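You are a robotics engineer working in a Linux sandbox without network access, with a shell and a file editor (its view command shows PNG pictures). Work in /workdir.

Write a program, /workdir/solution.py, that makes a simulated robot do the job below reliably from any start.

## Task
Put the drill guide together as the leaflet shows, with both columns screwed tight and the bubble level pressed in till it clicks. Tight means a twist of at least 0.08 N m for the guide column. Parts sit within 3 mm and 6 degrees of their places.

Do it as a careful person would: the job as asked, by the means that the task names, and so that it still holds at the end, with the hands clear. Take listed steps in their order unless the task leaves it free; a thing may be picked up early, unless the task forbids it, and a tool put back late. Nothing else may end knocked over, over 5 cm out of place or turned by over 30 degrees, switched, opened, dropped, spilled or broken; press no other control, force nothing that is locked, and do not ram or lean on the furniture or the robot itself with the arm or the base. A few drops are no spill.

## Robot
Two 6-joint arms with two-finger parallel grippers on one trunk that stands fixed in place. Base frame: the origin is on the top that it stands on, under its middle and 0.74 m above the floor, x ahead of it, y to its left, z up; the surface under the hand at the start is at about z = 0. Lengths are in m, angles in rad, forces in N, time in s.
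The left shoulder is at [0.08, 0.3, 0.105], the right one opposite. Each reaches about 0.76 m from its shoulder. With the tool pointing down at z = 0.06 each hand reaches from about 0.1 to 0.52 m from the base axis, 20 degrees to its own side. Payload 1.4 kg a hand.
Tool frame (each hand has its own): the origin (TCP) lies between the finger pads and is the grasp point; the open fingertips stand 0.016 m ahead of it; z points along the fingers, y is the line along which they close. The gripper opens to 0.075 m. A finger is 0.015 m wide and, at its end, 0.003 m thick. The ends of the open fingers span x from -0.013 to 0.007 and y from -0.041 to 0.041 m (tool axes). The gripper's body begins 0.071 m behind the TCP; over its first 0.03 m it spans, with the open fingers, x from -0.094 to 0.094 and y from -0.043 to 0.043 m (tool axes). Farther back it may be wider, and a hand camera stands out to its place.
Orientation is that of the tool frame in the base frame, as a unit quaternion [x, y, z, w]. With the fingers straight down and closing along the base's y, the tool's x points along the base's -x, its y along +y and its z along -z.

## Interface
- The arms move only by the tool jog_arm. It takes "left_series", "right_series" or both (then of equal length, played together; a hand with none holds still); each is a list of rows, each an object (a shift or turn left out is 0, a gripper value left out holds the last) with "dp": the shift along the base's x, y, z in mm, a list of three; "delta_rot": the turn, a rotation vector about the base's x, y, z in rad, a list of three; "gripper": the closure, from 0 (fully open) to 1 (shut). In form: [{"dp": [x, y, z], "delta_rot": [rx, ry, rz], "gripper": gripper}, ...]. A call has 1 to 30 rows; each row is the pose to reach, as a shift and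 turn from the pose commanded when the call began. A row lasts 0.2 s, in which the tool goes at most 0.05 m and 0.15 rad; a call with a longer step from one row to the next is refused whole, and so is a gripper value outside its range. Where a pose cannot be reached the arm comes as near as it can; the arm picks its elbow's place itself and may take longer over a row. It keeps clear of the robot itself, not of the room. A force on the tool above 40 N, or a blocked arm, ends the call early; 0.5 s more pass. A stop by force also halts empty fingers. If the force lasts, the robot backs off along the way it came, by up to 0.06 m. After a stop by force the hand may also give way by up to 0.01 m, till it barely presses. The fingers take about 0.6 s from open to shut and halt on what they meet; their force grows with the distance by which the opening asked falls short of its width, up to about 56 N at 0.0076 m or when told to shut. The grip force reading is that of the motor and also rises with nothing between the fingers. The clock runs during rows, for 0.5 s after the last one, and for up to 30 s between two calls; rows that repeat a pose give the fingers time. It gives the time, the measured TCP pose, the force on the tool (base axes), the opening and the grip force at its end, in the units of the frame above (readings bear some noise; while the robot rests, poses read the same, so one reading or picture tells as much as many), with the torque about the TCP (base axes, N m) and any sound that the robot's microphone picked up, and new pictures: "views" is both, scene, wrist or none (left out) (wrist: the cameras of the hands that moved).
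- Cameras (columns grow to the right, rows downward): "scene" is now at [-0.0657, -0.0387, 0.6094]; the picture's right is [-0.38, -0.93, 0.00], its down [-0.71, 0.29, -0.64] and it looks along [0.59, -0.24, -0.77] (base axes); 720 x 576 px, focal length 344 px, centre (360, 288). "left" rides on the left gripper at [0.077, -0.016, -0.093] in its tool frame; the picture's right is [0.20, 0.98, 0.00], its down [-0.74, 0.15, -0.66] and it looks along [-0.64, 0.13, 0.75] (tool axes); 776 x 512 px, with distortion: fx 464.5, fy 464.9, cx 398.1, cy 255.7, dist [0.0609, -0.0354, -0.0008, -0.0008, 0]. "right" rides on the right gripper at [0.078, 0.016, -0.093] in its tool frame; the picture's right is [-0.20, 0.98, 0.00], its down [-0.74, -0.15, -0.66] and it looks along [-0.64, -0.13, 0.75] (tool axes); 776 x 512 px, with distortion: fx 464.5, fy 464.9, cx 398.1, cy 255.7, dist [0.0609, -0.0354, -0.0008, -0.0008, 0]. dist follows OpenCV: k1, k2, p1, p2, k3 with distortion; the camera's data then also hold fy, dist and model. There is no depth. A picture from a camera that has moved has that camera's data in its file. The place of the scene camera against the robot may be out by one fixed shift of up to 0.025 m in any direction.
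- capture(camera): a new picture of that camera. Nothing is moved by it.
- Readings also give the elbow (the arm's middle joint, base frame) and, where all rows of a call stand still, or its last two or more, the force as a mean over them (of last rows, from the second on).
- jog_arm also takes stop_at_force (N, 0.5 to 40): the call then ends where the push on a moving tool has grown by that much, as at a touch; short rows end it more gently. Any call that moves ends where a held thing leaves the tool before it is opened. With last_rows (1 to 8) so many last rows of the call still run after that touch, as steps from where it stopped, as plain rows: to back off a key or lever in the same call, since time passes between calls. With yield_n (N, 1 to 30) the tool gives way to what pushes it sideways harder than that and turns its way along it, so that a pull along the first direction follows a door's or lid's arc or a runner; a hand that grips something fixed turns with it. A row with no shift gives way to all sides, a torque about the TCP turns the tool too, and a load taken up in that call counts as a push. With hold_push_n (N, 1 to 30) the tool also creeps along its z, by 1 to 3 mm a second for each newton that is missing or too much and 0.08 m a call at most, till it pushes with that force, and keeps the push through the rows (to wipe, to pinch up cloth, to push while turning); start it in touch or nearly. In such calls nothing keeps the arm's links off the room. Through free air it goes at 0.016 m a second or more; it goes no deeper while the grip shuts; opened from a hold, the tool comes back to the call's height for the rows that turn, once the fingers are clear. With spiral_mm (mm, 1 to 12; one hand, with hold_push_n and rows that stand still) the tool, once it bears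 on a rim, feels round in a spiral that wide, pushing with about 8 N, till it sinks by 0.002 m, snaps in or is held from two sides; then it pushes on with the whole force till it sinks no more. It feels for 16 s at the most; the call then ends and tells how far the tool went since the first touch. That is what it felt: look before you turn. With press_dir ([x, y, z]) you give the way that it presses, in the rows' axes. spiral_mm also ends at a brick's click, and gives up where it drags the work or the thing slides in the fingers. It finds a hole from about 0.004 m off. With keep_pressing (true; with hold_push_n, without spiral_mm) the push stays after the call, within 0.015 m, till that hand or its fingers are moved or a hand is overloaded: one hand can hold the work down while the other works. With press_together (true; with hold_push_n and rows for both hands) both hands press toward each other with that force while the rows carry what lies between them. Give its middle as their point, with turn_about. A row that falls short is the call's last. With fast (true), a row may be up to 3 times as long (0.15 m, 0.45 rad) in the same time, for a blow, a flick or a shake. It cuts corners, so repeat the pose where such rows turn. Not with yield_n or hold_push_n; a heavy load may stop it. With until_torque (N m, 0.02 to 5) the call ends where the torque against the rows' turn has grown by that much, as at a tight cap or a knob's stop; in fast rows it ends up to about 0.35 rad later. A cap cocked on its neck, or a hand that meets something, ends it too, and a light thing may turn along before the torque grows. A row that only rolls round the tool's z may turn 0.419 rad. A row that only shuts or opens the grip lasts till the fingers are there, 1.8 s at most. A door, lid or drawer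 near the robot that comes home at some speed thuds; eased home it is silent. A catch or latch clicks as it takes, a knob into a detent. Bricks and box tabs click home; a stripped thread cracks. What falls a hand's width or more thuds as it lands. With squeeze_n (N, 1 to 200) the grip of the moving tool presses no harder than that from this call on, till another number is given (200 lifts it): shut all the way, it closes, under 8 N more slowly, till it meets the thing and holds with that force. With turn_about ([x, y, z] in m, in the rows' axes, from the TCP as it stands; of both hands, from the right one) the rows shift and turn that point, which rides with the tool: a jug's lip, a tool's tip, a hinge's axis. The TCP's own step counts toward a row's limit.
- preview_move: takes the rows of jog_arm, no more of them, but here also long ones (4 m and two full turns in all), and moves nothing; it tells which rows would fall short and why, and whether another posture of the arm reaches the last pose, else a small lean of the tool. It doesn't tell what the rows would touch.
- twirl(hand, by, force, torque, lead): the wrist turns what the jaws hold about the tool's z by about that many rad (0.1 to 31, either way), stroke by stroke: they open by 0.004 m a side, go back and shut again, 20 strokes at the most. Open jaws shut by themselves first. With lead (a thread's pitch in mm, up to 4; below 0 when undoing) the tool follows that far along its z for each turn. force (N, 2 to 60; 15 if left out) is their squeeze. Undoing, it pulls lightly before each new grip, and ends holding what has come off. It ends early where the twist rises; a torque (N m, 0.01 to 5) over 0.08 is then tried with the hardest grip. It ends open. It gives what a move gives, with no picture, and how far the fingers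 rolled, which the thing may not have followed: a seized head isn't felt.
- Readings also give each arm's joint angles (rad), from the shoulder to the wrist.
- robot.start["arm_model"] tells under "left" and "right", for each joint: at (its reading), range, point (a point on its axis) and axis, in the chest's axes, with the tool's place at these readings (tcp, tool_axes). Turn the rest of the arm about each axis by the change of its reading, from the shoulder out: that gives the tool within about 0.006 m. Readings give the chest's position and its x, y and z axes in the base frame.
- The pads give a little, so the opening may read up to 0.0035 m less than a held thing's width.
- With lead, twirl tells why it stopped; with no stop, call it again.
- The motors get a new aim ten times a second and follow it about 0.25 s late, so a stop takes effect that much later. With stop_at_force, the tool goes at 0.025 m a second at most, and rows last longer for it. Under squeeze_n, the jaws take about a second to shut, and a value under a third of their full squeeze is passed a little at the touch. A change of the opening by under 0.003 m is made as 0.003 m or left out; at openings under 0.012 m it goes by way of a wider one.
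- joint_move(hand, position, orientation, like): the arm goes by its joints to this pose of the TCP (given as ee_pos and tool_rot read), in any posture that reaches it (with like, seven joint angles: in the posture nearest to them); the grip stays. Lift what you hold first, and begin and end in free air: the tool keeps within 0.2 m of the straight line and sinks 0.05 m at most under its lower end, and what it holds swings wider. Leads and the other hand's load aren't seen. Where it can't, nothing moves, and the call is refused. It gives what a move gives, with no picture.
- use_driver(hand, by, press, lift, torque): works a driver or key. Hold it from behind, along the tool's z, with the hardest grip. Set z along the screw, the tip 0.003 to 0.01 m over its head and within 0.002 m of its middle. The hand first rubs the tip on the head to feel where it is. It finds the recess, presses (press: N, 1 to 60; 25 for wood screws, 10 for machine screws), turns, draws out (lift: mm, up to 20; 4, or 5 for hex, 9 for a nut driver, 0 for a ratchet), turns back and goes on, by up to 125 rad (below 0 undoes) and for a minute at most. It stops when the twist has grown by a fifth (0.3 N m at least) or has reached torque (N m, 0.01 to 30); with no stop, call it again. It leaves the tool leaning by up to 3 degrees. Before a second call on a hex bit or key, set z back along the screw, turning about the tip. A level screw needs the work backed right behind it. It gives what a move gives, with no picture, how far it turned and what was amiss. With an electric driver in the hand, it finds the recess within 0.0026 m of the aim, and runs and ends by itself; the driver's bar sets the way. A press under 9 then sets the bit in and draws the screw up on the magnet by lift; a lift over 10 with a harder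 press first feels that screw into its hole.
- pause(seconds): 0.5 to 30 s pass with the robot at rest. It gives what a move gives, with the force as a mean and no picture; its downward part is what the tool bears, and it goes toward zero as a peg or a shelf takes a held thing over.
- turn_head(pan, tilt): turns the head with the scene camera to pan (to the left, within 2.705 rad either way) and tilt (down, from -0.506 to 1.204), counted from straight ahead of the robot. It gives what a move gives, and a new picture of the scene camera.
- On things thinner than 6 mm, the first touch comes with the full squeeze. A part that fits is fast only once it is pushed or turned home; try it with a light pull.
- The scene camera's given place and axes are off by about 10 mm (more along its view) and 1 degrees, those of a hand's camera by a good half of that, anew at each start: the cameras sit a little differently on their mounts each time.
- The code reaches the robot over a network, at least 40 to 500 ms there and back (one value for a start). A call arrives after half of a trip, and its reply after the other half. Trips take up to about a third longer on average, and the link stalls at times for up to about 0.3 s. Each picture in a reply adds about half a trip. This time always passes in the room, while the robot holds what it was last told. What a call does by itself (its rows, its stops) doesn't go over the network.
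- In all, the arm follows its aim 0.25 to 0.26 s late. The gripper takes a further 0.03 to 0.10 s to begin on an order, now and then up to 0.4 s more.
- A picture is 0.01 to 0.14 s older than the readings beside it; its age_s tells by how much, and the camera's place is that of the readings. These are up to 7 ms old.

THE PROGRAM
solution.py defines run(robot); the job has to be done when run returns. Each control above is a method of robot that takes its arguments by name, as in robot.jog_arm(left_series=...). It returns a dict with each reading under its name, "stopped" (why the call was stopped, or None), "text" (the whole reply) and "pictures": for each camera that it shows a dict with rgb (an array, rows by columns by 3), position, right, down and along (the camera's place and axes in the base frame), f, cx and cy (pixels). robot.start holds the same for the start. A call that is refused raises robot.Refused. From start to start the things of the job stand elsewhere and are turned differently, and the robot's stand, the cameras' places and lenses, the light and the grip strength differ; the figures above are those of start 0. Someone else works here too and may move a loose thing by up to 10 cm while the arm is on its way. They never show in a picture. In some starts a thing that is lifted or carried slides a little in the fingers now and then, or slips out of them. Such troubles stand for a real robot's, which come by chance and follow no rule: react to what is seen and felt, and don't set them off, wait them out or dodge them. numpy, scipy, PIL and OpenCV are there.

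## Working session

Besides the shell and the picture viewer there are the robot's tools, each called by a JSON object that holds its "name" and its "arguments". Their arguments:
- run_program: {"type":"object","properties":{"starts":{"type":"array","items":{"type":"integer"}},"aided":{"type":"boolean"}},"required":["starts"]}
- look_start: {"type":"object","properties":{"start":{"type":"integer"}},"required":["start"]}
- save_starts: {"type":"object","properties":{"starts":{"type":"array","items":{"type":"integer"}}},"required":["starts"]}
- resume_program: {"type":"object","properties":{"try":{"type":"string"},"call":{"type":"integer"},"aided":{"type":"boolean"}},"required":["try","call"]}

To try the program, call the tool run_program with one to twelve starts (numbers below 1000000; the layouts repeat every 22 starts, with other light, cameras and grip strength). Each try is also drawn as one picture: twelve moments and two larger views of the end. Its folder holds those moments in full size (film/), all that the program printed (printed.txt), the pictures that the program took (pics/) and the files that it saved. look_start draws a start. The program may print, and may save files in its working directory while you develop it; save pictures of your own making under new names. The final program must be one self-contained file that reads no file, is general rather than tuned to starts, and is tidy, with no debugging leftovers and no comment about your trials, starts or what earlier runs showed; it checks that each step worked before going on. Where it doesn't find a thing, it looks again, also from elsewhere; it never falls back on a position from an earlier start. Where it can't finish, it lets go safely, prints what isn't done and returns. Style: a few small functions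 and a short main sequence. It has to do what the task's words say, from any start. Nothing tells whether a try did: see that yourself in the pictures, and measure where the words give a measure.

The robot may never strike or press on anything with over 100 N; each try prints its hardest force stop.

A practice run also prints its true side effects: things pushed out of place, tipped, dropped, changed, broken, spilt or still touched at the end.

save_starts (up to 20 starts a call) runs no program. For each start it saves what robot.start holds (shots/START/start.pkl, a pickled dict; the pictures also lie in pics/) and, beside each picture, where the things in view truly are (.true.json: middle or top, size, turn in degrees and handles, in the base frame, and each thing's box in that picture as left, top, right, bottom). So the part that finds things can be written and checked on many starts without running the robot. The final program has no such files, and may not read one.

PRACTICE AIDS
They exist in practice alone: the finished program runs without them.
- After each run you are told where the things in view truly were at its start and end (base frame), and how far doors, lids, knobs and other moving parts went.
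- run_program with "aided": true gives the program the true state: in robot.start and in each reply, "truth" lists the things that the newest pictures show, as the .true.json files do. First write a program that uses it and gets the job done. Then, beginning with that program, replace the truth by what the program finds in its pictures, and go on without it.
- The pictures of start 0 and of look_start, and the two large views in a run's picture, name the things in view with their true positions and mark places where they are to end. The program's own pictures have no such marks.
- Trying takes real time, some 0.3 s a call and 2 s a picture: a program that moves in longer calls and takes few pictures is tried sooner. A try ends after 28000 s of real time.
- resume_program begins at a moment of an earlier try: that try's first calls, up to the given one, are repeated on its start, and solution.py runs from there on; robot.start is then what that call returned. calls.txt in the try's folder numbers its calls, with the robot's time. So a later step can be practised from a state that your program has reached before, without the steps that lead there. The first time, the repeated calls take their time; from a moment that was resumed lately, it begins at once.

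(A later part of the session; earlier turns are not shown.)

```bash
cd /workdir; cat src/h_grasp.py; cat /tmp/f8.py; diff -r src dev/src_036
```

```text
# ---------------------------------------------------------------- choosing grasps

# In mm, degrees and N: the point gripped on the part, its place ahead of the tool's origin, the leans of the tool that
# suit, the part's width, the squeeze, the lift that frees it from its packing, where it is gripped when it lies, the
# azimuths from which the fingers meet its flats, and the roll of the tool.
ALL_ROUND = range(-180, 180, 10)
Grip = namedtuple("Grip", "point depth leans width force lift sides azimuths roll", defaults=[ALL_ROUND, 0])
GRIPS = {"bushing": Grip((0, 0, 23.5), 9, (5, 12, 20), 25, 30, 25, (24, 20)),
         "pin": Grip((0, 0, 33), 6, (15, 20, 25), 12, 30, 30, (31, 21, 11, 37, 5)),
         "level": Grip((0, 0, 13), 10, (20, 25), 18, 30, 20, (11, 6)),
         "column": Grip((0, 0, 72.5), 15, (22, 26, 30), 16, 35, 25, (65, 45, 85, 105, 125, 25)),
         "spring": Grip((0, 0, 30), 6, (45, 50), 23, 25, 25, (30, 45, 15, 60)),
         "carriage": Grip((-36, 0, 17), 6, (32, 36), 38, 55, 20, (-36, 0, 36), (0,)),
         "spindle": Grip((0, 0, 110), 7, (62, 58, 55), 18, 40, 64, (110, 77), (40,))}

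# A place in the base's frame, in mm: where, the height of the part's foot as it enters, as it is let go and at home,
# and the part's axes there if they matter.
Seat = namedtuple("Seat", "at mouth rest home turn", defaults=[None])
ASIDE = Seat((85, -105), 0, 0, 0, np.eye(3))
FREE_SPOTS = ((-40, -122, 0), (-60, -122, 0), (-42, -30, PLATE_TOP))
HOVER = 18
BACK = np.array([0.65, 0.0, -0.76])


def hold(grip, azimuth, lean):
    """The tool's pose in the frame of the part that it grips."""
    turn = aim(azimuth * DEG, lean * DEG) @ rotation(grip.roll * DEG * UP)
    return pose(np.array(grip.point) * MM, turn) @ pose((MM, 0, -grip.depth * MM))


def backed(tool, distance):
    """The tool's pose drawn back along its camera's line of sight, always rising a little."""
    return pose(np.maximum(tool[:3, :3] @ BACK, (-1, -1, 0.15)) * distance * MM) @ tool


def raised(tool, distance):
    return pose(distance * MM * UP) @ tool


def drawn(tool, distance):
    return tool @ pose(-distance * MM * UP)


def span(part, grasp):
    """The part's width between the pads, for the tool's pose in the part's frame."""
    return part.size[1] if abs(grasp[2, 1]) > 0.7 else GRIPS[part.name].width * MM


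def opening(part, grasp):
    return min(span(part, grasp) + (12 if part.stray else 17) * MM, FULL_OPENING)


def seated(cell, seat, height):
    return cell.kit.base.world @ pose(np.array([*seat.at, height]) * MM, np.eye(3) if seat.turn is None else seat.turn)


def unspun(grasp):
    """The turn of a rod about its own axis that makes the fingers point towards its x."""
    return rotation(-np.arctan2(grasp[1, 2], grasp[0, 2]) * UP)


def side_grips(part):
    """The grips on a part that lies; on a rod the fingertips end just short of its far side."""
    grip = GRIPS[part.name]
    if part.name == "carriage":
        return [grip._replace(point=(along, 0, 17), azimuths=(0, 180)) for along in grip.sides]
    return [grip._replace(point=(0, 0, along), depth=17.5 - grip.width / 2, leans=(55, 52, 58, 62, 68), lift=30,
                          force=grip.force + 15 * (part.name == "column")) for along in grip.sides]


def approaches(cell, part, grip, lean):
    """The ways in to the grip and out again, each with its ease; a low stray part is come at from above."""
    tall = part.name == "column" and abs(part.world[2, 2]) > 0.7
    back, out = (drawn, drawn) if grip.roll else (raised if part.stray and not tall else backed, raised)
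    options = []
    for azimuth in ALL_ROUND if part.stray and part.name != "carriage" else grip.azimuths:
        grasp = hold(grip, azimuth, lean)
        tool = part.world @ grasp
        if tool[2, 2] < -0.4 and abs(tool[2, 1]) < 0.55:
            way = [back(tool, 45), back(tool, 22), tool, out(tool, grip.lift)]
            turn = np.arctan2(-tool[0, 1], tool[1, 1]) / DEG
            odd = abs(turn - 75) / (1500 if part.stray else 500) + abs(tool[2, 1]) / 2
            options.append((cell.ease(way, opening(part, grasp), [part]) - odd, way))
    return options


def best_turn(cell, part, grasp, seat):
    """How well the grasp suits at the seat, and the seat turned so that the hand has most room."""
    axis = seated(cell, seat, 100)[None, :3, 3]
    around = [body for body in cell.kit.bodies if body is part or body.name == "column" and body.distance(axis) < 0]
    options = []
    for azimuth in range(-30, 121, 10) if seat.turn is None else [75]:
        turned = seat._replace(turn=rotation(azimuth * DEG * UP) @ unspun(grasp)) if seat.turn is None else seat
        above, down = (seated(cell, turned, height) @ grasp for height in (seat.mouth + HOVER, seat.rest))
        ease = cell.ease([above, down, backed(down, 25), backed(down, 50)], opening(part, grasp), around)
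        options.append((ease - abs(azimuth - 75) / 200, turned))
    return max(options, key=first)


def best_rest(cell, part, grasp):
    """How well the grasp suits for standing or else laying the part on a free spot, and that seat."""
    if part.name == "carriage":
        seats = [ASIDE._replace(turn=rotation(turn * UP)) for turn in (0, np.pi)]
        return max((best_turn(cell, part, grasp, seat) for seat in seats), key=first)
    radius, height = np.array(part.size) / MM
    balance, skin = max(height / 2, GRIPS[part.name].sides[0]), np.pad(part.skin(), ((0, 0), (0, 1)))
    rests = [(lying(turn * DEG), radius, 1.2 + 2 * cell.laid_out + abs(turn + 65) / 100)
             for turn in range(-245, 115, 15)]
    if part.name != "spindle":
        rests += [(rotation(turn * DEG * UP), 0, abs(turn - 75) / 400) for turn in range(-180, 180, 15)]
    options = []
    for x, y, floor in FREE_SPOTS[:2 + (height < 30)]:
        for turn, rise, cost in rests:
            seat = Seat(np.array([x, y]) - balance * turn[:2, 2], *[floor + rise] * 3, turn @ unspun(grasp))
            down = seated(cell, seat, seat.rest) @ grasp
            if down[2, 2] < -0.4 and cell.kit.clearance([seated(cell, seat, seat.rest + 4)], skin, [part])[0] > 3 * MM:
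                way = [raised(down, HOVER), down, backed(down, 25), backed(down, 50)]
                ease = cell.ease(way, opening(part, grasp), [part])
                options.append((min(3 * ease, 1) - cost - 5 * (ease < -0.2), seat))
    return max(options, key=first, default=(-99, None))


def choose(cell, part, options, least, variety):
    """The easiest option that the robot can take, varied after misses: its grip and way in, in the part's frame."""
    variety *= len(cell.misses)
    for ease, grip, way in sorted(options, key=lambda option: cell.dice.normal(-option[0], variety)):
        if ease > least and cell.arm.clears_body(way):
            return grip, inverse(part.world) @ way
    return None


def best_grasp(cell, part, seat):
    """The grip and way in that suit best both where the part is and at its seat, if there are any."""
    options, sideways = [], part.stray and part.name in ("spring", "spindle")
    for order, grip in enumerate([GRIPS[part.name]] + side_grips(part) * int(sideways)):
        for rank, lean in enumerate(grip.leans):
            ways = [(ease, way) for ease, way in approaches(cell, part, grip, lean) if ease > -0.3]
            there = best_turn(cell, part, hold(grip, 0, lean), seat)[0] if ways else 0
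            options += [(min(here, there) + 0.2 * here - 0.05 * order - 0.08 * rank, grip, way) for here, way in ways]
    return choose(cell, part, options, 0 if part.stray and part.name != "carriage" else -0.3, 0.1)


def best_pinch(cell, part):
    """The grip and way in that suit best for moving the part to a free spot; a short rod may be taken by its ends."""
    options, grips = [], side_grips(part)
    if part.name != "carriage" and part.size[1] < FULL_OPENING:
        grips.append(grips[0]._replace(point=(0, 0, part.size[1] / 2 / MM), roll=90))
    for order, grip in enumerate(grips):
        for lean in np.outer((1, -1), [90] if grip.roll else (10, 25, 40, 47, 55, 70, 90, 110, 125, 145)).ravel():
            here, way = max(approaches(cell, part, grip, lean), key=first, default=(-9, None))
            if here > -0.9:
                there = best_rest(cell, part, inverse(part.world) @ way[2])[0]
                room = min(4 * here, 1) - 0.5 * (here < 0)
                options.append((room + there - 0.1 * order - abs(abs(lean) - 90) / 500, grip, way))
    choice = choose(cell, part, options, -5, 0.3)
    if not choice:
        raise Trouble(f"the hand has no room at the {part.name}")
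    return choice


exec(open('/tmp/f1.py').read())
c,e=fake('036_start105',223); p=c.lost; c.lost=None; p.stray=True
stand=c.kit.parts['stand'][0]
seat=Seat((0,0),124,33,33)
def tryit(d,t):
    p.attach(c.kit.board,standard(p,stand.world@pose(55*MM*UP)@upright(0,0,0,d*DEG)@pose(turn=rotation((0,t*DEG,0)))))
    g=best_grasp(c,p,seat); out='grasp' if g else ''
    if not g:
        try: g=best_pinch(c,p); out='pinch'
        except Trouble: pass
    if g: T=p.world@g[1][2]; out+=f" at {g[0].point[2]} tilt {round(np.arccos(-T[2,2])/DEG)} az {round(np.arctan2(T[1,2],T[0,2])/DEG)}"
    print(d,t,out)
for d in range(12,372,45): tryit(d,23)
p.attach(c.kit.board,standard(p,stand.world@pose(55*MM*UP)@upright(0,0,0,12*DEG)@pose(turn=rotation((0,23*DEG,0)))))
for along in (110,77):
  for lean in (55,62,70,80,90,100):
    grip=GRIPS['spindle']._replace(point=(0,0,along),lift=30); o=approaches(c,p,grip,lean)
    if o:
        ease,way=max(o,key=first); print(along,lean,round(ease,2),'reach',[round(c.arm.leeway([w]),2) for w in way],'tilt',round(np.arccos(-way[2][2,2])/DEG),'seat',round(best_turn(c,p,hold(grip,0,lean),seat)[0],2))
diff -r src/b_shapes.py dev/src_036/b_shapes.py
5,6c5
< TEAL, ORANGE, YELLOW = (0.85, -0.35, -0.35), (-0.6, 0.55, 0.55), (-0.4, -0.3, 0.9)
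< GREEN, STEEL = (0.8, -0.6, 0.0), (0.7, 0.0, -0.7)
---
> TEAL, ORANGE, YELLOW, GREEN = (0.85, -0.35, -0.35), (-0.6, 0.55, 0.55), (-0.4, -0.3, 0.9), (0.8, -0.6, 0.0)
diff -r src/c_kit.py dev/src_036/c_kit.py
29,30d28
< # A column as it shows by colour alone against wood; the glint along it has no such edge.
< STEEL_ROD = [Block(7.5, 0, 150, STEEL, bevel=1.0, gap=2)]
diff -r src/g_find.py dev/src_036/g_find.py
104,120d103
< def settled(cell, rod, frame):
<     """How a rod that lies level there comes to rest, as it may reach over an edge."""
<     half, options = rod.size[1] / 2 * UP, []
<     for slope in np.arange(-20, 21) * DEG:
<         tilted = frame @ pose(half, rotation((0, slope, 0))) @ pose(-half)
<         skin = carry(tilted, rod.skin())
<         rise = (cell.kit.floor(skin) - skin[:, 2]).max()
<         options.append((rise, pose(rise * UP) @ tilted))
<     return min(options, key=first)[1]
< 
< 
< def askew(cell):
<     """The ways in which the spindle can stick in the mouth of its stand."""
<     mouth = cell.kit.parts["stand"][0].world @ pose(55 * MM * UP)
<     return [mouth @ upright(0, 0, 0, turn * DEG) @ pose(turn=rotation((0, 0.3, 0))) for turn in range(0, 360, 40)]
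< 
< 
131c114
<     return [settled(cell, part, f) if part.name == "column" and abs(f[2, 2]) < 0.1 else f for f in chosen]
---
>     return chosen
134,135c117,122
< def evidence(cell, part, views):
<     """How well the views bear out the part as it was last fitted, from 0 to 1."""
---
> def match(cell, part, start, views):
>     """Fits the part to the views from a pose; gives how well they bear it out, from 0 to 1, and the pose."""
>     pivot = Body("pivot", None, pose(carry(start, part.size[1] / 2 * UP)))
>     part.attach(pivot, start)
>     views[0].fit([part], {pivot: doubt(8, 6, 6, 6)}, WIDE[len(views) < 2:] + FINE, cell.known(), views[1:])
>     part.attach(cell.kit.board)
142,155c129
<     return (counts @ shares / (counts.sum() + 10) + contrast) / 2 - buried - floating
< 
< 
< def match(cell, part, start, views):
<     """Fits the part to the views from a pose; gives the evidence for it and the pose."""
<     found = []
<     for guide in [part] + [Body("steel", part, blocks=STEEL_ROD)] * (part.name == "column"):
<         pivot = Body("pivot", None, pose(carry(start, part.size[1] / 2 * UP)))
<         part.attach(pivot, start)
<         for body, reaches in ((guide, WIDE[len(views) < 2:] + FINE[:2]), (part, FINE[2:])):
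<             views[0].fit([body], {pivot: doubt(8, 6, 6, 6)}, reaches, cell.known(), views[1:])
<         part.attach(cell.kit.board)
<         found.append((evidence(cell, part, views), part.world))
<     return max(found, key=first)
---
>     return (counts @ shares / (counts.sum() + 10) + contrast) / 2 - buried - floating, part.world
165,166d138
<     if part.name == "column":
<         return best
194,203c166,169
< def tell_ends(cell, column):
<     """Looks at the column's nearer end, as only its foot has a dark hole; gives the pose that suits."""
<     near, far = sorted((column.world, flipped(column, column.world)), key=lambda end: end[:3, 3] @ (0.5, 0.8, -1))
<     view = glance(cell, near[:3, 3], np.clip(np.arctan2(near[1, 2], near[0, 2]) / DEG, 0, 110))
<     circle = np.array([rotation(turn * DEG * UP)[0] for turn in range(0, 360, 45)])
<     middles = np.mgrid[-2:3, -2:3, -12:12:0.5].reshape(3, -1).T[:, None]
<     inner, ring = (view.project(carry(inverse(view.camera.world) @ near, (middles + radius * circle) * MM))
<                    for radius in (1.5, 6))
<     dark = sample(view.rgb, inner).mean((1, 2)) < 0.6 * sample(view.rgb, ring).mean(2).min(1)
<     return near if (dark & sample(view.frame, ring).all(1)).any() else far
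---
> def face_on(cell, part):
>     """Looks at the nearer end of a rod, which tells its top from its foot."""
>     near, far = sorted(carry(part.world, np.outer((0, part.size[1]), UP)), key=lambda end: end @ (0.5, 0.8, -1))
>     return glance(cell, near, np.clip(np.arctan2(*(far - near)[1::-1]) / DEG, 0, 110))
220c186
<         found = found[0], tell_ends(cell, part)
---
>         found = polish(cell, part, [found[1]], views + [face_on(cell, part)])
diff -r src/i_steps.py dev/src_036/i_steps.py
227,228c227
<     guesses = [fallen, last, cell.taken_from, seated(cell, seat, seat.home)]
<     find(cell, part, guesses + askew(cell) * (part.name == "spindle"))
---
>     find(cell, part, [fallen, last, cell.taken_from, seated(cell, seat, seat.home)])
243,244d241
<             if part.name == "column" and not cell.laid_out:
<                 part.attach(cell.kit.board, tell_ends(cell, part))
```

```bash
cd /workdir; cat src/i_steps.py src/z_main.py
```

```text
# ---------------------------------------------------------------- taking and fitting parts

NUDGES = ((0, 0), (0, 0), (0, 1.3), (0, -1.3), (1.3, 0), (-1.3, 0), (0, 2.5), (0, -2.5))
THREAD_TURNS, PITCH = 4, 1.5
# The share of a seated part's outline that has to show; a plain rod's sides match at any height, so it needs more.
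SEEN_AT_HOME = {"bushing": 0.5, "pin": 0.8, "level": 0.55, "column": 0.72, "spring": 0.45, "carriage": 0.55,
                "spindle": 0.42}


def holds(cell, part):
    return abs(cell.arm.fingers.width - span(part, cell.hand_on(part))) < 4 * MM


def check_hold(cell, part):
    if not holds(cell, part):
        raise Trouble(f"the {part.name} is not in the hand")


def check_sight(view, part, share):
    if not view.shows([part], share):
        raise Trouble(f"the {part.name} is not where it should be")


def placing(cell, seat, height):
    """The tool's pose that puts the held part at that height on the seat's axis."""
    return seated(cell, seat, height) @ cell.hand_on(cell.held)


def foot(cell, part):
    """Where the part's foot is in the base's frame, in mm."""
    return carry(inverse(cell.kit.base.world), part.world[:3, 3]) / MM


def pick(cell, part, grip, way):
    """Closes in on the part by sight, grips it and lifts it free."""
    arm, share = cell.arm, 0.25 if part.stray else 0.4
    cell.wanted = part
    arm.open(opening(part, way[2]))
    view = cell.travel(part.world @ way[0])
    for step in way[1:3]:
        check_sight(view, part, share)
        arm.move(part.world @ step, stride=0.012, stop_at_force=25)
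        if apart(arm.tool.world, part.world @ step)[0] > 5 * MM:
            raise Trouble(f"the hand was held up on its way to the {part.name}")
        view = cell.look()
    arm.grip(grip.force)
    check_hold(cell, part)
    cell.look(doubts={part: doubt(1, 1, 1, 0.3)})
    cell.taken_from, cell.misses, cell.snags = part.world, [], 0
    cell.clasp(part, np.array(grip.point) * MM, way[2][:3, 1])
    arm.shift(cell.taken_from[:3, :3] @ (way[3] - way[2])[:3, 3], stride=0.012)
    check_hold(cell, part)


def aloft(cell, part, view):
    """Whether the held part hangs free; a column that the picture does not bear out may have slid to the ground."""
    skin = carry(part.world, part.skin())
    return (skin[:, 2] - cell.kit.floor(skin)).min() > 5 * MM and (part.name != "column" or view.shows([part], 0.5))


def lift(cell, part, height):
    """Raises the part straight up till it is free, and on to that height as far as there is reach and room."""
    arm = cell.arm
    for _ in range(3):
        rise = 0
        while cell.kit.tangled(part, raised(part.world, rise - 6)):
            rise += 5
        while rise < height - foot(cell, part)[2]:
            higher = [raised(arm.tool.world, rise + 10)]
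            if arm.leeway(higher) < 0.12 or cell.kit.clearance(higher, cell.spheres(), [part])[0] < 3 * MM:
                break
            rise += 10
        if not arm.shift(rise * MM * UP, stride=0.012):
            break
        check_hold(cell, part)
        expected = foot(cell, part)[2]
        if not aloft(cell, part, cell.look(wide=True)):
            break
        if foot(cell, part)[2] > expected - 6:
            return
    raise Trouble(f"the {part.name} did not come up")


def centre(cell, part, seat, height):
    """Brings the part's foot over the seat at that height."""
    for share in (1, 0.7, 0.7, 0.7, 0.7, 0.7):
        cell.arm.move(between(cell.arm.tool.world, placing(cell, seat, height), share), stride=0.008)
        check_hold(cell, part)
        cell.look()
        if np.linalg.norm(foot(cell, part)[:2] - seat.at) < 0.6:
            return


def lower(cell, part, seat):
    """Lowers the part till it is down or held up; gives how far the hand trails its command, in mm."""
    height, lag = foot(cell, part)[2], 0
    while height > seat.rest + 0.7 and lag < 6:
        step = 8 - lag if height > seat.mouth - 4 else 20
        target = max(height - step, seat.rest - 1.5)
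        free = cell.arm.move(placing(cell, seat, target), stride=0.004, stop_at_force=12)
        check_hold(cell, part)
        cell.look()
        height = foot(cell, part)[2]
        lag = max(0, lag + height - target) if free else 6
    return lag


def gauge(cell, column, seat):
    """Stands the column on the plate beside its stud, which tells how far below the fingers its foot is."""
    beside = seat._replace(at=np.add(seat.at, (0, -18)), mouth=0, rest=0)
    centre(cell, column, beside, foot(cell, column)[2])
    lag = lower(cell, column, beside)
    slide = (foot(cell, column)[2] - PLATE_TOP) * MM
    column.attach(cell.pads, pose(-slide * UP) @ column.world)
    cell.arm.shift((lag + 18) * MM * UP, stride=0.006)
    cell.look()


def carry_over(cell, part, seat):
    """Carries the part to above the seat; gives the seat, turned to suit the grasp."""
    hover = seat.mouth + HOVER + 10 * (part.name == "column")
    if np.linalg.norm(foot(cell, part)[:2] - seat.at) < 4 and part.world[2, 2] > 0.99:
        return best_turn(cell, part, cell.hand_on(part), seat)[1]
    lift(cell, part, max(hover, PLATE_TOP + HOVER + 6 * (part.world[2, 2] < 0.9)))
    seat = best_turn(cell, part, cell.hand_on(part), seat)[1]
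    if part.name == "spindle" and seat.mouth > 100:
        before = [backed(placing(cell, seat, seat.mouth - 40), distance) for distance in (110, 90, 70, 50)]
        cell.travel(max(before, key=lambda tool: min(cell.arm.leeway([tool]), 0.1)))
    view = cell.travel(placing(cell, seat, hover))
    if view.tally([cell.kit.base])[0] > 40 and not view.shows([cell.kit.base], 0.4):
        check_base(cell)
        cell.travel(placing(cell, seat, hover))
    return seat


def insert(cell, part, seat):
    """Lowers the part into its seat; where it catches, it is lifted and tried a little to one side."""
    height, entered = seat.mouth, 0
    for count, nudge in enumerate(NUDGES):
        nudged = seat._replace(at=seat.at + np.multiply(nudge, 2 if seat.mouth > 100 else 1))
        centre(cell, part, nudged, height + 3)
        lag = lower(cell, part, nudged)
        height = foot(cell, part)[2]
        entered += height < seat.mouth - 8
        if height < seat.rest + 2 or entered > 2:
            return True
        cell.arm.shift((lag + (10 if entered else HOVER)) * MM * UP, stride=0.006)
        cell.look(wide=not entered)
        if part.name == "column" and count == 0:
            gauge(cell, part, seat)
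        height = height if entered else max(seat.mouth, min(height, foot(cell, part)[2] - HOVER))
    return False


def withdraw(cell, part, loose):
    """Backs the open hand away and looks at the part."""
    for distance in (25, 25):
        cell.arm.move(backed(cell.arm.tool.world, distance), stride=0.012)
        view = cell.look(doubts={part: loose})
    return view


def let_go(cell, part, parent, frame, loose):
    cell.arm.open(opening(part, cell.hand_on(part)))
    part.attach(parent, frame)
    cell.held, cell.last_sure = None, part.middle
    return withdraw(cell, part, loose)


def leave_seated(cell, part, seat):
    """Lets go of the part and makes sure that it is seen to be at home."""
    view = let_go(cell, part, cell.kit.base, seated(cell, seat, seat.home), doubt(0.3, 0.3, 0.1, 0.5))
    if part.name not in ("pin", "column") and not view.shows([part], 0.8):
        higher = np.outer(np.arange(4, seat.mouth - seat.home + 4, 4), MM * UP)
        view.refit([part], part, doubt(1, 0.3, 0.3, 2), higher, cell.known(), 20)
    check_sight(view, part, SEEN_AT_HOME[part.name])
    if not at_home(cell, part, seat):
        raise Trouble(f"the {part.name} is not all the way down")


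def put_down(cell, part):
    """Puts the held part on a free spot."""
    ease, seat = best_rest(cell, part, cell.hand_on(part))
    if ease < -12:
        raise Trouble(f"there is no room to put the {part.name} down")
    seat = carry_over(cell, part, seat)
    centre(cell, part, seat, seat.rest + 6)
    lower(cell, part, seat)
    part.stray, cell.laid_out = True, abs(part.world[2, 2]) < 0.5
    check_sight(let_go(cell, part, cell.kit.board, standard(part, part.world), doubt(3, 2, 2, 1)), part, 0.5)


def at_home(cell, part, seat):
    return part.world[2, 2] > np.cos(5 * DEG) and np.abs(foot(cell, part) - (*seat.at, seat.home)).max() < 2.5


def touch_down(cell):
    """Lowers the hand till what it holds bears on something."""
    arm = cell.arm
    for _ in range(20):
        room = cell.kit.clearance([arm.tool.world], hand_spheres(arm.fingers.width), [cell.held])[0]
        if room < 5 * MM or not arm.shift(-min(room, 0.02) * UP, stride=0.004, stop_at_force=8):
            return


def recover(cell, part, seat):
    """Gets back to a known state, in which the part is seen in the hand or has been put down or found again."""
    if cell.held and holds(cell, part):
        cell.snags += 1
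        if cell.snags < 3 and aloft(cell, part, cell.look(wide=True)):
            return put_down(cell, part) if cell.snags == 2 else None
        touch_down(cell)
    if cell.held:
        cell.last_sure = part.middle
    elif part.stray:
        cell.misses.append(part.world)
    last, cell.held, cell.lost, cell.laid_out = part.world, None, part, False
    part.attach(cell.kit.board)
    cell.arm.open(opening(part, cell.hand_on(part)))
    ways = [[back(cell.arm.tool.world, distance) for distance in (15, 40)] for back in (backed, raised)]
    ease, way = max(((cell.ease(way, cell.arm.fingers.width, [part]), way) for way in ways), key=first)
    if ease > -1:
        cell.arm.move(way[-1], stride=0.012)
    fallen = pose(cell.kit.floor(last[None, :3, 3])[0] * UP + last[:3, 3] * (1, 1, 0), last[:3, :3])
    part.attach(cell.kit.board, fallen)
    cell.arm.open(0.06)
    guesses = [fallen, last, cell.taken_from, seated(cell, seat, seat.home)]
    find(cell, part, guesses + askew(cell) * (part.name == "spindle"))
    if not cell.look().shows([cell.kit.base], 0.55):
        check_base(cell)


def attempt(cell, part, seat):
    """Takes the part to its seat or, if it lies awkwardly, lays it out anew; tells whether it is seated."""
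    if not cell.held:
        if at_home(cell, part, seat):
            part.attach(cell.kit.base, seated(cell, seat, seat.home))
            return True
        choice = best_grasp(cell, part, seat)
        pick(cell, part, *(choice or best_pinch(cell, part)))
        if not choice:
            put_down(cell, part)
            if part.name == "column" and not cell.laid_out:
                part.attach(cell.kit.board, tell_ends(cell, part))
            return False
    turned = carry_over(cell, part, seat)
    if not insert(cell, part, turned):
        put_down(cell, part)
        raise Trouble(f"the {part.name} would not go in")
    leave_seated(cell, part, turned)
    return True


def bring(cell, part, seat):
    """Puts the part in its seat; if it gets lost on the way it is looked for and taken again."""
    cell.taken_from, cell.last_sure, cell.misses, cell.laid_out = part.world, part.middle, [], False
    troubled, lost = False, 0
    for _ in range(12):
        try:
            if troubled:
                recover(cell, part, seat)
            troubled = False
            if attempt(cell, part, seat):
                return
        except Trouble:
            troubled, lost = True, lost + (cell.lost is part)
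            if lost == 2 or len(cell.misses) > 3:
                raise
    raise Trouble(f"the {part.name} could not be put in its place")


def set_aside(cell, carriage):
    """Moves the carriage to where the hand can take it once the columns stand."""
    bring(cell, carriage, ASIDE)
    carriage.attach(cell.kit.board)


def fit_level(cell, level):
    """Stands the level in its recess and presses it with the shut fingertips till it clicks."""
    arm, seat = cell.arm, Seat(RECESS, PLATE_TOP, 28, 25.5)
    bring(cell, level, seat)

    def above(height):
        return pose(seated(cell, seat, seat.home + 15.4 + height)[:3, 3], aim(75 * DEG, 0)) @ pose((0, 0, -15.5 * MM))

    arm.open(0.003)
    cell.travel(above(17))
    for _ in range(3):
        arm.move(above(6), stride=0.008)
        cell.look()
        arm.move(above(2), stride=0.008)
        for _ in range(10):
            if arm.clicks or not arm.jog([{"dp": [0, 0, -3]}] * 2):
                break
        arm.move(above(22))
        if arm.clicks:
            level.attach(cell.kit.base, seated(cell, seat, 24.4))
            return
    raise Trouble("the level did not click")


def gripping(column, azimuth):
    return pose(column.world[:3, 3]) @ hold(GRIPS["column"], azimuth, 28)


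def stroke(cell, column, force, sweep, **options):
    """Swings the open hand back round the column, grips and turns it clockwise; gives the turn made in degrees."""
    arm = cell.arm

    def azimuth():
        return np.arctan2(*arm.tool.world[1::-1, 2]) / DEG

    def swing(end):
        return [gripping(column, step) for step in np.linspace(azimuth(), end, 2 + int(abs(end - azimuth()) / 6.5))[1:]]

    arm.move(*swing(80))
    cell.look()
    arm.move(gripping(column, 80), stride=0.008)
    arm.grip(force)
    check_hold(cell, column)
    arm.move(*swing(80 - sweep), **options)
    turned = 80 - azimuth()
    arm.open(0.03)
    return turned


def fit_column(cell, column, at):
    """Runs the column down its stud with a light grip, then tightens it till the twist stops it twice running."""
    bring(cell, column, Seat(at, STUD_TOP, 36, 36))
    cell.travel(backed(gripping(column, 80), 40))
    for _ in range(4 * THREAD_TURNS):
        stroke(cell, column, 15, 90)
        column.local = column.local @ pose(-PITCH / 4 * MM * UP)
    stops = 0
    for _ in range(24):
        stops = stops + 1 if stroke(cell, column, 38, 45, until_torque=0.14) < 20 else 0
        if stops == 2:
            break
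    view = withdraw(cell, column, doubt(0, 0, 0, 1))
    if stops < 2 or not view.shows([column], 0.5) or foot(cell, column)[2] > PLATE_TOP + 3:
        raise Trouble("the column is not tight")


# ---------------------------------------------------------------- the job

def steps(cell):
    """The leaflet's steps in order, each with its name, its function and that function's arguments."""
    parts = cell.kit.parts
    bushing, level, carriage, spindle = (parts[name][0] for name in ("bushing", "level", "carriage", "spindle"))
    return [("finding the kit", survey),
            ("bushing", bring, bushing, Seat((0, 0), PLATE_TOP, 17.5, 15)),
            *[("fence pin", bring, pin, Seat(at, PLATE_TOP, 16, 16)) for pin, at in zip(parts["pin"], PIN_HOLES)],
            ("bubble level", fit_level, level),
            ("setting the carriage aside", set_aside, carriage),
            *[("column", fit_column, column, at) for column, at in zip(parts["column"], STUDS)],
            *[("spring", bring, spring, Seat(at, 180, 64, PLATE_TOP)) for spring, at in zip(parts["spring"], STUDS)],
            ("carriage", bring, carriage, Seat((0, 0), 180, 100, 100, np.eye(3))),
            ("spindle", bring, spindle, Seat((0, 0), 124, 33, 33))]


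def retire(cell):
    """Puts down whatever the hand holds and takes the hand clear of the work."""
    if cell.held and holds(cell, cell.held):
        try:
            put_down(cell, cell.held)
        except Trouble:
            if cell.held:
                touch_down(cell)
    cell.held = None
    cell.arm.open(0.05)
    cell.travel(pose((0.33, -0.26, 0.15), aim(50 * DEG, 25 * DEG)))


def run(robot):
    cell = Cell(robot)
    left = steps(cell)
    try:
        while left:
            _, step, *arguments = left[0]
            step(cell, *arguments)
            left.pop(0)
    except (Trouble, robot.Refused) as trouble:
        print(f"Stopped because {trouble}. Not done:", ", ".join(step[0] for step in left))
    try:
        retire(cell)
    except (Trouble, robot.Refused) as trouble:
        print(f"The hand could not be taken clear because {trouble}.")
```

```bash
cd /workdir; sed -i 's/leans=(55, 52, 58, 62, 68), lift=30,/leans=(55, 52, 58, 62, 68, 80), lift=30,/' src/h_grasp.py; awk 'length>120 {print FILENAME": "FNR}' src/*.py; grep -n "leans=(55" src/h_grasp.py; cat /tmp/f1.py; cat b.sh; cat dev/x6.py; cat dev/cap.py; time python3 /tmp/f8.py
```

```text
67:    return [grip._replace(point=(0, 0, along), depth=17.5 - grip.width / 2, leans=(55, 52, 58, 62, 68, 80), lift=30,
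exec(open('/workdir/dev/fake.py').read())
def views_of(r,ns,lost):
    vs=[]
    for n in ns:
        c,e=fake(r,n); v=c.arm.picture(); vs.append((c,v))
    c=vs[-1][0]; out=[]
    for cc,v in vs:
        v.keep(cc.known()); out.append(v)
    return c,out
def parts_of(cell,part,views):
    counts, shares = np.array([view.tally([part]) for view in views]).T
    contrasts = [view.scan(part, [pose(-part.middle) @ part.world], part.middle[None], 2 * MM) for view in views]
    skin = carry(part.world, part.skin())
    return counts,np.round(shares,2),[round(f[0][0],2) if f else 0 for f in contrasts],'buried',round((cell.kit.floor(skin) - skin[:, 2] > 4 * MM).mean(),2),'hover',round(cell.kit.hover(part, part.world)/MM,1)
def axis(p,T): return f"mid{np.round(carry(T,p.size[1]/2*UP)*1000)} t{round(np.arccos(np.clip(T[2,2],-1,1))/DEG)} dir{round(np.arctan2(T[1,2],T[0,2])/DEG)}"
def rod(part,mid,t,d): return pose(np.array(mid)*MM,rotation(d*DEG*UP)@rotation((0,t*DEG,0)))@pose(-part.size[1]/2*UP)
#!/bin/bash
# dev build: b.sh dev/xN.py
cd /workdir && cat src/[a-y]_*.py dev/dbg.py dev/x1.py "$@" > solution.py && python -m py_compile solution.py
SHARE[0]=0.5; KEEP_ON[0]=True; ONLY[0]=('column','spring','carriage','spindle')
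CAP[0]=7200
12 23 grasp at 110 tilt 57 az 13
57 23 grasp at 110 tilt 57 az 46
102 23 grasp at 110 tilt 64 az 1
147 23 grasp at 110 tilt 57 az 64
192 23 grasp at 110 tilt 65 az 70
237 23 grasp at 110 tilt 64 az -21
282 23 grasp at 110 tilt 53 az -4
327 23 grasp at 110 tilt 52 az 17
110 55 -9.04 reach [-1.0, -1.0, -1.0, -1.0] tilt 32 seat 0.93
110 62 -9.04 reach [-1.0, -1.0, -1.0, -1.0] tilt 39 seat 0.97
110 70 -9.04 reach [-1.0, -1.0, -1.0, -1.0] tilt 47 seat 0.97
110 80 0.96 reach [np.float64(0.5), np.float64(0.73), np.float64(0.87), np.float64(0.66)] tilt 57 seat 0.97
77 55 -9.04 reach [-1.0, -1.0, -1.0, -1.0] tilt 32 seat -2.07
77 62 -9.04 reach [-1.0, -1.0, -1.0, -1.0] tilt 39 seat -2.07
77 70 -9.04 reach [-1.0, np.float64(0.36), np.float64(0.63), -1.0] tilt 47 seat -2.07
77 80 0.92 reach [np.float64(0.79), np.float64(0.92), np.float64(1.02), np.float64(0.88)] tilt 57 seat -2.06
real	0m54.465s
user	0m54.320s
sys	0m0.087s
```

```bash
cd /workdir; cat src/g_find.py src/f_cell.py; cat dev/x2.py
```

```text
# ---------------------------------------------------------------- finding things

# Tool poses from which the board is first looked at: place, azimuth, lean.
SURVEY = (((0.41, -0.13, 0.12), 80, 10), ((0.35, -0.18, 0.12), 85, 5), ((0.26, -0.20, 0.12), 85, 5))
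# Points on and round the board (mm) at which a search looks, each along an azimuth.
SWEEP = ((0, -80, 80), (-190, -60, 80), (190, -70, 60), (190, 70, 60), (0, 100, 80), (-190, 80, 80),
         (-130, -160, 10), (120, -160, 10), (-290, 0, 100), (300, -20, 20))
REACH = 0.66


def grid(middle, extent, step):
    ticks = np.arange(-int(extent / step), int(extent / step) + 1) * step
    return middle + np.stack(np.meshgrid(ticks, ticks, [0.0]), -1).reshape(-1, 3)


def locate(cell, mover, turns):
    """Finds the base in a new picture and moves the mover, itself or the board, to match."""
    arm, base = cell.arm, cell.kit.base
    view = arm.picture()
    frames = [upright(0, 0, 0, heading(base.world) + turn * DEG) for turn in range(-turns, turns + 1, 4)]
    ahead = carry(arm.tool.world, (-0.04, 0, 0.1))
    found = view.scan(base, frames, grid(np.r_[ahead[:2], BOARD_TOP * MM], 0.2, 5 * MM), 5 * MM)[0][1]
    mover.attach(mover.parent, found @ inverse(base.world) @ mover.world)
    view.fit([base], {arm.tool: doubt(4, 4, 4, 4), mover: doubt(0, 3, 10, 0)}, WIDE + FINE, [])
    arm.learn(sure=False)
    return view.shows([base], 0.5, 60)


def calibrate(arm):
    """Fits the camera's mount to the outline of the fingers; tells whether it fits."""
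    shifts = 9 * MM * (np.indices((3, 3, 3)).reshape(3, -1).T - 1)
    return arm.picture().refit([arm.fingers], arm.camera, doubt(0.5, 0.5, 6, 6), shifts, [], 50, 0.8)


def survey(cell):
    """Finds the camera's mount by the fingers and the board by the base, and looks along the board."""
    arm, board = cell.arm, cell.kit.board
    poses = [pose(place, aim(azimuth * DEG, lean * DEG)) for place, azimuth, lean in SURVEY]
    arm.move(pose((0.40, -0.22, 0.13), aim(60 * DEG, 10 * DEG)))
    for tool in poses:
        arm.move(tool)
        board.local = np.eye(4)
        if calibrate(arm) and locate(cell, board, 12):
            break
    else:
        raise Trouble("the base was not found")
    for tool in poses:
        cell.travel(tool)


def glance(cell, point, azimuth=80):
    """Looks at the point, about along the azimuth, from a free pose that shows it beyond the fingertips."""
    options, camera = [], cell.arm.camera.local[:3, 3]
    for turn in (0, 20, -20, 45, -45, 70, -70):
        for height, lean in ((0.12, 0), (0.13, 10), (0.15, 20), (0.18, 30), (0.22, 40)):
            turned = aim((azimuth + turn) * DEG, lean * DEG)
            sight = turned @ (-0.42, 0, 0.91)
            distance = (point[2] - height - turned[2] @ camera) / sight[2]
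            tool = pose(point - distance * sight - turned @ camera, turned)
            room = cell.kit.clearance([tool], cell.spheres(), [cell.held])[0]
            ease = min(1, cell.arm.leeway([tool]) / 0.15, room / 0.025)
            if ease > 0.3:
                options.append((ease - abs(turn) / 150 - lean / 100 - 10 * max(0, 0.2 - distance), tool))
    if not options:
        raise Trouble("there is no place to look from")
    view = cell.travel(max(options, key=first)[1])
    view.keep(cell.known())
    return view


def check_base(cell):
    """Makes sure of where the base is, as it or the whole board may have been moved."""
    kit = cell.kit
    for azimuth in (80, 40, 100):
        view = glance(cell, kit.base.middle, azimuth)
        if view.shows([kit.base], 0.55, 40):
            return
        locate(cell, kit.base if view.shows([kit.board], 0.6) else kit.board, 60)
    raise Trouble("the base was not found")


def flipped(part, frame):
    return frame @ pose(part.size[1] * UP, rotation((np.pi, 0, 0)))


def stances(part):
    """The ways in which the part can stand, lie or lean, with its middle over the origin."""
    radius, height = part.size
    if part.name == "carriage":
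        return [upright(0, 0, 0, yaw * DEG) for yaw in range(-90, 90, 5)]
    turns = np.arange(0, np.pi * (1 if part.name in ("pin", "spring", "column") else 2), min(0.4, 12 * MM / height))
    frames = [np.eye(4), flipped(part, np.eye(4))]
    for slope in np.array([0, 1, -1]) * np.arcsin(min(0.7, 45 * MM / height)):
        middle = (radius * np.cos(slope) + height / 2 * abs(np.sin(slope))) * UP
        frames += [pose(middle, lying(turn) @ rotation((0, slope, 0))) @ pose(-height / 2 * UP) for turn in turns]
    return frames


def alike(one, other):
    distance, angle = apart(one, other)
    return distance < 20 * MM and angle < 15 * DEG


def settled(cell, rod, frame):
    """How a rod that lies level there comes to rest, as it may reach over an edge."""
    half, options = rod.size[1] / 2 * UP, []
    for slope in np.arange(-20, 21) * DEG:
        tilted = frame @ pose(half, rotation((0, slope, 0))) @ pose(-half)
        skin = carry(tilted, rod.skin())
        rise = (cell.kit.floor(skin) - skin[:, 2]).max()
        options.append((rise, pose(rise * UP) @ tilted))
    return min(options, key=first)[1]


def askew(cell):
    """The ways in which the spindle can stick in the mouth of its stand."""
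    mouth = cell.kit.parts["stand"][0].world @ pose(55 * MM * UP)
    return [mouth @ upright(0, 0, 0, turn * DEG) @ pose(turn=rotation((0, 0.3, 0))) for turn in range(0, 360, 40)]


def candidates(cell, part, view, middle, extent, count):
    """Resting poses round the middle that the view suggests for the part."""
    spots = grid(middle, extent, 3 * MM)
    spots = spots[carry(inverse(cell.kit.board.world), spots)[:, 1] < (LEAFLET_FOOT + 15) * MM]
    spots = spots[np.linalg.norm((spots - cell.arm.linkage.points[0])[:, :2], axis=1) < REACH]
    spots[:, 2] = cell.kit.floor(spots)
    chosen = []
    for _, frame in view.scan(part, stances(part), spots, 3 * MM):
        if len(chosen) < count and not any(alike(frame, other) for other in chosen):
            chosen += [frame] * int(cell.kit.hover(part, frame) < 12 * MM)
    return [settled(cell, part, f) if part.name == "column" and abs(f[2, 2]) < 0.1 else f for f in chosen]


def evidence(cell, part, views):
    """How well the views bear out the part as it was last fitted, from 0 to 1."""
    counts, shares = np.array([view.tally([part]) for view in views]).T
    contrasts = [view.scan(part, [pose(-part.middle) @ part.world], part.middle[None], 2 * MM) for view in views]
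    contrast = np.mean([found[0][0] if found else 0 for found in contrasts])
    skin = carry(part.world, part.skin())
    buried = (cell.kit.floor(skin) - skin[:, 2] > 4 * MM).mean() * (part.world[2, 2] < 0.97)
    floating = np.clip(cell.kit.hover(part, part.world) / MM - 8, 0, 20) / 60
    return (counts @ shares / (counts.sum() + 10) + contrast) / 2 - buried - floating


def match(cell, part, start, views):
    """Fits the part to the views from a pose; gives the evidence for it and the pose."""
    found = []
    for guide in [part] + [Body("steel", part, blocks=STEEL_ROD)] * (part.name == "column"):
        pivot = Body("pivot", None, pose(carry(start, part.size[1] / 2 * UP)))
        part.attach(pivot, start)
        for body, reaches in ((guide, WIDE[len(views) < 2:] + FINE[:2]), (part, FINE[2:])):
            views[0].fit([body], {pivot: doubt(8, 6, 6, 6)}, reaches, cell.known(), views[1:])
        part.attach(cell.kit.board)
        found.append((evidence(cell, part, views), part.world))
    return max(found, key=first)


def polish(cell, part, starts, views):
    """The best match from any of the starts, tried also along the part's axis and with its ends swapped."""
    best = max((match(cell, part, start, views) for start in starts), key=first)
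    if part.name == "carriage":
        return best
    starts = [best[1] @ pose(share * part.size[1] * UP) for share in (0, 0.08, -0.08, 0.16, -0.16, 0.3, -0.3)]
    best = max((match(cell, part, start, views) for start in starts), key=first)
    if part.name == "column":
        return best
    ends = []
    for start in (best[1], flipped(part, best[1])):
        score, frame = match(cell, part, start, views)
        ends.append((sum(view.merit([part]) for view in views) + 3 * frame[2, 2], score, frame))
    return max(ends, key=first)[1:]


def standard(part, frame):
    """The same rest with the axes that the grasps expect: x downward, and of two like ends the handier as the top."""
    if part.name == "carriage":
        return frame @ upright(0, 0, 0, np.pi * (abs(heading(frame) - 0.2) > np.pi / 2))
    if part.name in ("pin", "spring") and frame[:3, 2] @ (0.3, -0.6, 1) < 0:
        frame = flipped(part, frame)
    if np.linalg.norm(frame[:2, 2]) * part.size[1] < 5 * MM:
        half, plumb = part.size[1] / 2 * UP, rotation(np.cross(frame[:3, 2], np.sign(frame[2, 2]) * UP))
        return pose(carry(frame, half), plumb @ frame[:3, :3]) @ pose(-half)
    return frame @ upright(0, 0, 0, np.arctan2(-frame[2, 1], -frame[2, 0]))


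def odds(cell, part, found, tried):
    """A match's score, less if it is far from where the part last was for sure or where it was sought in vain."""
    score, frame = found
    distance = np.linalg.norm((carry(frame, part.size[1] / 2 * UP) - cell.last_sure)[:2])
    missed = any(alike(frame, other) for other in cell.misses)
    return score - max(0, distance - 0.1) / 2 - 0.1 * missed - 0.2 * sum(alike(frame, other) for other in tried)


def tell_ends(cell, column):
    """Looks at the column's nearer end, as only its foot has a dark hole; gives the pose that suits."""
    near, far = sorted((column.world, flipped(column, column.world)), key=lambda end: end[:3, 3] @ (0.5, 0.8, -1))
    view = glance(cell, near[:3, 3], np.clip(np.arctan2(near[1, 2], near[0, 2]) / DEG, 0, 110))
    circle = np.array([rotation(turn * DEG * UP)[0] for turn in range(0, 360, 45)])
    middles = np.mgrid[-2:3, -2:3, -12:12:0.5].reshape(3, -1).T[:, None]
    inner, ring = (view.project(carry(inverse(view.camera.world) @ near, (middles + radius * circle) * MM))
                   for radius in (1.5, 6))
    dark = sample(view.rgb, inner).mean((1, 2)) < 0.6 * sample(view.rgb, ring).mean(2).min(1)
    return near if (dark & sample(view.frame, ring).all(1)).any() else far


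def search(cell, part, guesses, point, azimuth, tried):
    """Looks round the point and at anything there like the part from two more sides; gives its odds and pose."""
    view = glance(cell, point, azimuth)
    matches = [match(cell, part, start, [view]) for start in guesses + candidates(cell, part, view, point, 0.2, 8)]
    found = max(matches, key=lambda option: odds(cell, part, option, tried))
    if odds(cell, part, found, []) < 0.4:
        return 0.0, found[1]
    tried.append(found[1])
    part.attach(cell.kit.board, found[1])
    views = [glance(cell, part.middle, side) for side in (20, 90)]
    starts = [start for view in views for start in candidates(cell, part, view, part.middle, 0.04, 4)]
    found = polish(cell, part, [found[1]] + guesses + starts, views)
    if part.name == "column" and found[0] > 0.45:
        part.attach(cell.kit.board, found[1])
        found = found[0], tell_ends(cell, part)
    return odds(cell, part, found, []), found[1]


def find(cell, part, guesses):
    """Looks for the part where it was last and then all round the board, till two views bear it out."""
    board, below = cell.kit.board, cell.last_sure * (1, 1, 0) + 0.025 * UP
    points = [(carry(board.world, (x * MM, y * MM, 0.02)), azimuth) for x, y, azimuth in SWEEP]
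    points = [(below, 80)] + sorted(points, key=lambda point: np.linalg.norm(point[0] - below))
    best, tried = (0.0, guesses[0]), []
    for point, azimuth in points:
        with suppress(Trouble):
            best = max(best, search(cell, part, guesses, point, azimuth, tried), key=first)
        part.attach(board, standard(part, best[1]))
        if best[0] > 0.62:
            break
    if best[0] < 0.45:
        raise Trouble(f"the {part.name} was not found")
    cell.lost, part.stray = None, True


# ---------------------------------------------------------------- hand and eye together

BERTH = 16 * MM
STAR = np.r_[np.zeros((1, 3)), np.eye(3), -np.eye(3)]

# How far a part may shift along and turn about the tool's axes while it is held fast, and when it has slid.
HELD_FAST = np.r_[np.array([0.4, 0.15, 0.4]) * MM, np.array([0.3, 0.7, 0.3]) * DEG]
SLID = np.r_[np.array([0.6, 0.25, 0.6]) * MM, np.array([0.5, 6, 0.5]) * DEG]


def shortened(way, free):
    """The poses of a way that are left after its first when every free short cut is taken."""
    if len(way) < 2:
        return []
    ahead = next((k for k in range(len(way) - 1, 1, -1) if free(way[0], way[k])), 1)
    return [way[ahead]] + shortened(way[ahead:], free)


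class Cell:
    """The arm and the kit, and what is known of them."""

    def __init__(self, robot):
        self.arm, self.kit = Arm(robot), Kit()
        self.pads = Body("pads", self.arm.tool)
        self.wanted, self.held, self.lost, self.grasp = None, None, None, None
        self.taken_from, self.last_sure, self.misses, self.snags, self.laid_out = None, None, [], 0, False
        self.dice = np.random.default_rng(0)

    def known(self):
        return [body for body in self.kit.bodies if body is not self.lost]

    def look(self, wide=False, doubts=()):
        """Takes a picture and brings the hand, the base, the wanted part and the doubted ones into line with it."""
        arm, kit = self.arm, self.kit
        view, known = arm.picture(), self.known()
        scenery = [body for body in known if body is not self.held]
        movable = [body for body in scenery if body in (kit.base, self.wanted) and body.parent is kit.board]
        loose = {body: doubt(1, 2, 1, 0.5) if body.stray else doubt(0, 0.5, 0.7, 0) for body in movable}
        loose[arm.tool] = doubt(0.8, 0.8, 4, 3) if wide else doubt(0.6, 0.6, 2, 2)
        loose.update(doubts)
        if wide:
            view.fit(scenery, {arm.tool: loose[arm.tool]}, WIDE, known)
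        view.fit(scenery, loose, FINE, known)
        if not view.shows(scenery, 0.68):
            view.refit(scenery, arm.tool, doubt(1, 1, 4, 4), 8 * MM * STAR, known, 80)
        for body in movable:
            count = 60 if body is kit.base else 20
            if not view.shows([body], 0.55) and view.refit([body], body, doubt(0, 5, 6, 0), STAR[:1], known, count):
                view.fit(scenery, loose, FINE, known)
        arm.learn(sure=view.shows(scenery, 0.68, 120))
        if self.held:
            self.watch(view, wide)
        return view

    def watch(self, view, wide):
        """Finds how the part lies in the fingers now, as it may have turned or slid."""
        self.pads.local = self.grasp
        view.fit([self.held], {self.pads: HELD_FAST}, FINE, self.kit.bodies)
        if wide and (self.held.name == "column" or not view.shows([self.held], 0.8)):
            down = unit(-self.arm.tool.world[2, :3] * (1, 0, 1))
            spare = 17 * MM * down[2] - (carry(self.in_hand(), self.held.skin()) @ down).min()
            drops, before = np.outer(np.arange(-6 * MM, spare, 2 * MM), down), self.held.local
            for loose in (HELD_FAST, SLID):
                shifts = drops + before[:3, 3] - self.held.local[:3, 3]
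                if view.refit([self.held], self.pads, loose, shifts, self.kit.bodies, 20, 0.7, self.held):
                    self.grasp = self.pads.local

    def clasp(self, part, point, across):
        """Ties a part to the hand, with its gripped point midway between the pads and square to them."""
        local = inverse(self.arm.tool.world) @ part.world
        self.grasp = self.pads.local = pose(carry(local, point) * (1, 0, 1))
        square = rotation(np.cross(local[:3, :3] @ across, (0, 1, 0))) @ local[:3, :3]
        self.held, part.parent, part.local = part, self.pads, pose(-square @ point, square)

    def in_hand(self):
        return inverse(self.arm.tool.world) @ self.held.world

    def hand_on(self, part):
        """The tool's pose in the part's frame."""
        return inverse(part.world) @ self.arm.tool.world

    def spheres(self):
        """Spheres that cover the hand and what it holds."""
        spheres = hand_spheres(self.arm.fingers.width)
        if self.held:
            return np.r_[spheres, np.pad(carry(self.in_hand(), self.held.skin()), ((0, 0), (0, 1)))]
        return spheres

    def near(self, tool, spread):
        """A random pose near the given one, mostly higher and nearer to the arm."""
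        upright_load = self.held and self.held.world[2, 2] > 0.9
        lean = 0 if upright_load else self.dice.uniform(-2, 6) * spread
        turn = rotation(self.dice.normal(0, 5 * spread) * UP) @ tool[:3, :3] @ rotation((0, -lean, 0))
        return pose(tool[:3, 3] + self.dice.normal((-0.3, -0.5, 0.6), 1.0) * spread, turn)

    def route(self, goal):
        """A way to the goal that is in reach and gives everything a berth, grown from both ends."""
        spheres, ends = self.spheres(), np.array([self.arm.tool.world, goal])
        gaps = self.kit.clearance(ends, spheres, [self.held])
        if self.arm.leeway([goal]) <= 0.02 or gaps[1] < -3 * MM:
            raise Trouble("a pose is out of reach or leaves the hand no room")

        def free(start, end):
            poses = np.array(line(start, end, 0.008))
            away = np.linalg.norm(poses[:, None, :3, 3] - ends[:, :3, 3], axis=2)
            need = np.minimum(BERTH, (gaps - MM + 0.15 * away).min(1))
            clear = (self.kit.clearance(poses, spheres, [self.held]) >= need).all()
            return clear and self.arm.leeway(poses[::-2]) > 0.02

        trees, via = ([[ends[0]]], [[ends[1]]]), goal
        for count in range(600):
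            ways = [min(tree, key=lambda way: np.dot(apart(way[-1], via), (1, 0.1))) for tree in trees]
            links = [free(way[-1], via) for way in ways]
            if all(links):
                return shortened(ways[0] + [via] + ways[1][::-1], free)
            for tree, way, link in zip(trees, ways, links):
                tree += [way + [via]] * int(link)
            start, end = (tree[self.dice.integers(len(tree))][-1] for tree in trees)
            share = self.dice.choice([0, 0.25, 0.5, 0.75, 1])
            middle = self.arm.swing(goal, share) if count % 2 else between(start, end, share)
            via = self.near(middle, min(0.05, 0.008 + count * MM))
        raise Trouble("no clear way was found")

    def travel(self, goal):
        for waypoint in self.route(goal):
            if not self.arm.move(waypoint):
                raise Trouble("the arm was stopped on its way")
        return self.look(wide=True)

    def ease(self, tools, width, ignore):
        """How well a way of the tool suits, from 1 at best to below 0: by reach and by the room round the hand."""
        reach = self.arm.leeway(tools) / 0.25
        if reach < 0:
            return -9
        spheres = hand_spheres(width)
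        tips = spheres[:, 2] > -15 * MM
        fine = np.concatenate([np.linspace(start, end, 4) for start, end in zip(tools, tools[1:])])
        at_tips = self.kit.clearance(fine, spheres[tips], ignore).min() / MM
        behind = self.kit.clearance(tools, spheres[~tips], ignore).min() / MM
        return min(1, reach, behind / 12, (at_tips + 10) / 12, at_tips / 2 + 0.5)


import traceback
SHARE=[0.0]; ONLY=[None]; RNG=[None]; DONE=set(); KEEP_ON=[False]
_carry=carry_over
def carry_over(c,part,seat):
    "practice fault: open the fingers on the way, once a step"
    key=(part,tuple(seat.at)); a=c.arm; rng=RNG[0]
    if TAG[0]=='pick' and key not in DONE and not part.stray:
        DONE.add(key)
        if rng.random()<SHARE[0] and (ONLY[0] is None or part.name in ONLY[0]):
            lift(c,part,min(seat.mouth+HOVER,rng.uniform(25,110)))
            if rng.random()<0.55: p=line(a.tool.world,pose(15*MM*UP)@a.tool.world,0.008)
            else:
                s=best_turn(c,part,c.hand_on(part),seat)[1]
                p=line(a.tool.world,c.route(placing(c,s,s.mouth+HOVER))[0],0.025)[:int(rng.integers(1,4))]
            rows=a.rows(a.read,a.follow(p)[0]); rows=rows+[dict(rows[-1]) for _ in range(3)]; k=max(0,len(p)-2)
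            rows[k]['gripper']=1-(GRIPS[part.name].width+14)/75; rows[k+2]['gripper']=1.0
            a.jog(rows); a.jog([{'gripper':1.0}]*3); say('   > DROP',axis(part,part.world),'w',round(a.fingers.width*1000,1))
            check_hold(c,part); raise Trouble('stopped')
    return _carry(c,part,seat)
def job(c,left):
    for name,step,*args in left:
        say('#### step',name)
        try: step(c,*args)
        except Trouble as t:
            say('TROUBLE',t); print(name,':',t)
            if not KEEP_ON[0] or name in ('column','carriage','spring'): break
            try: retire(c)
            except Trouble as t: say('TROUBLE',t); break
            if c.lost: c.kit.bodies.remove(c.lost); c.lost=None
    try: retire(c)
    except Trouble as t: say('TROUBLE',t); print(t)
def start(robot): c=Cell(Spy(robot)); CELL[0]=c; return c,steps(c)
def run(robot):
    t0=time.time(); RNG[0]=np.random.default_rng(int(robot.start['pictures']['right']['rgb'].sum()))
    try: job(*start(robot))
    except Exception: say(traceback.format_exc()); print(traceback.format_exc()[-600:])
    finally: finish(); print('real',round(time.time()-t0),'cpu',round(time.process_time()),'pics',NPIC[0])
```

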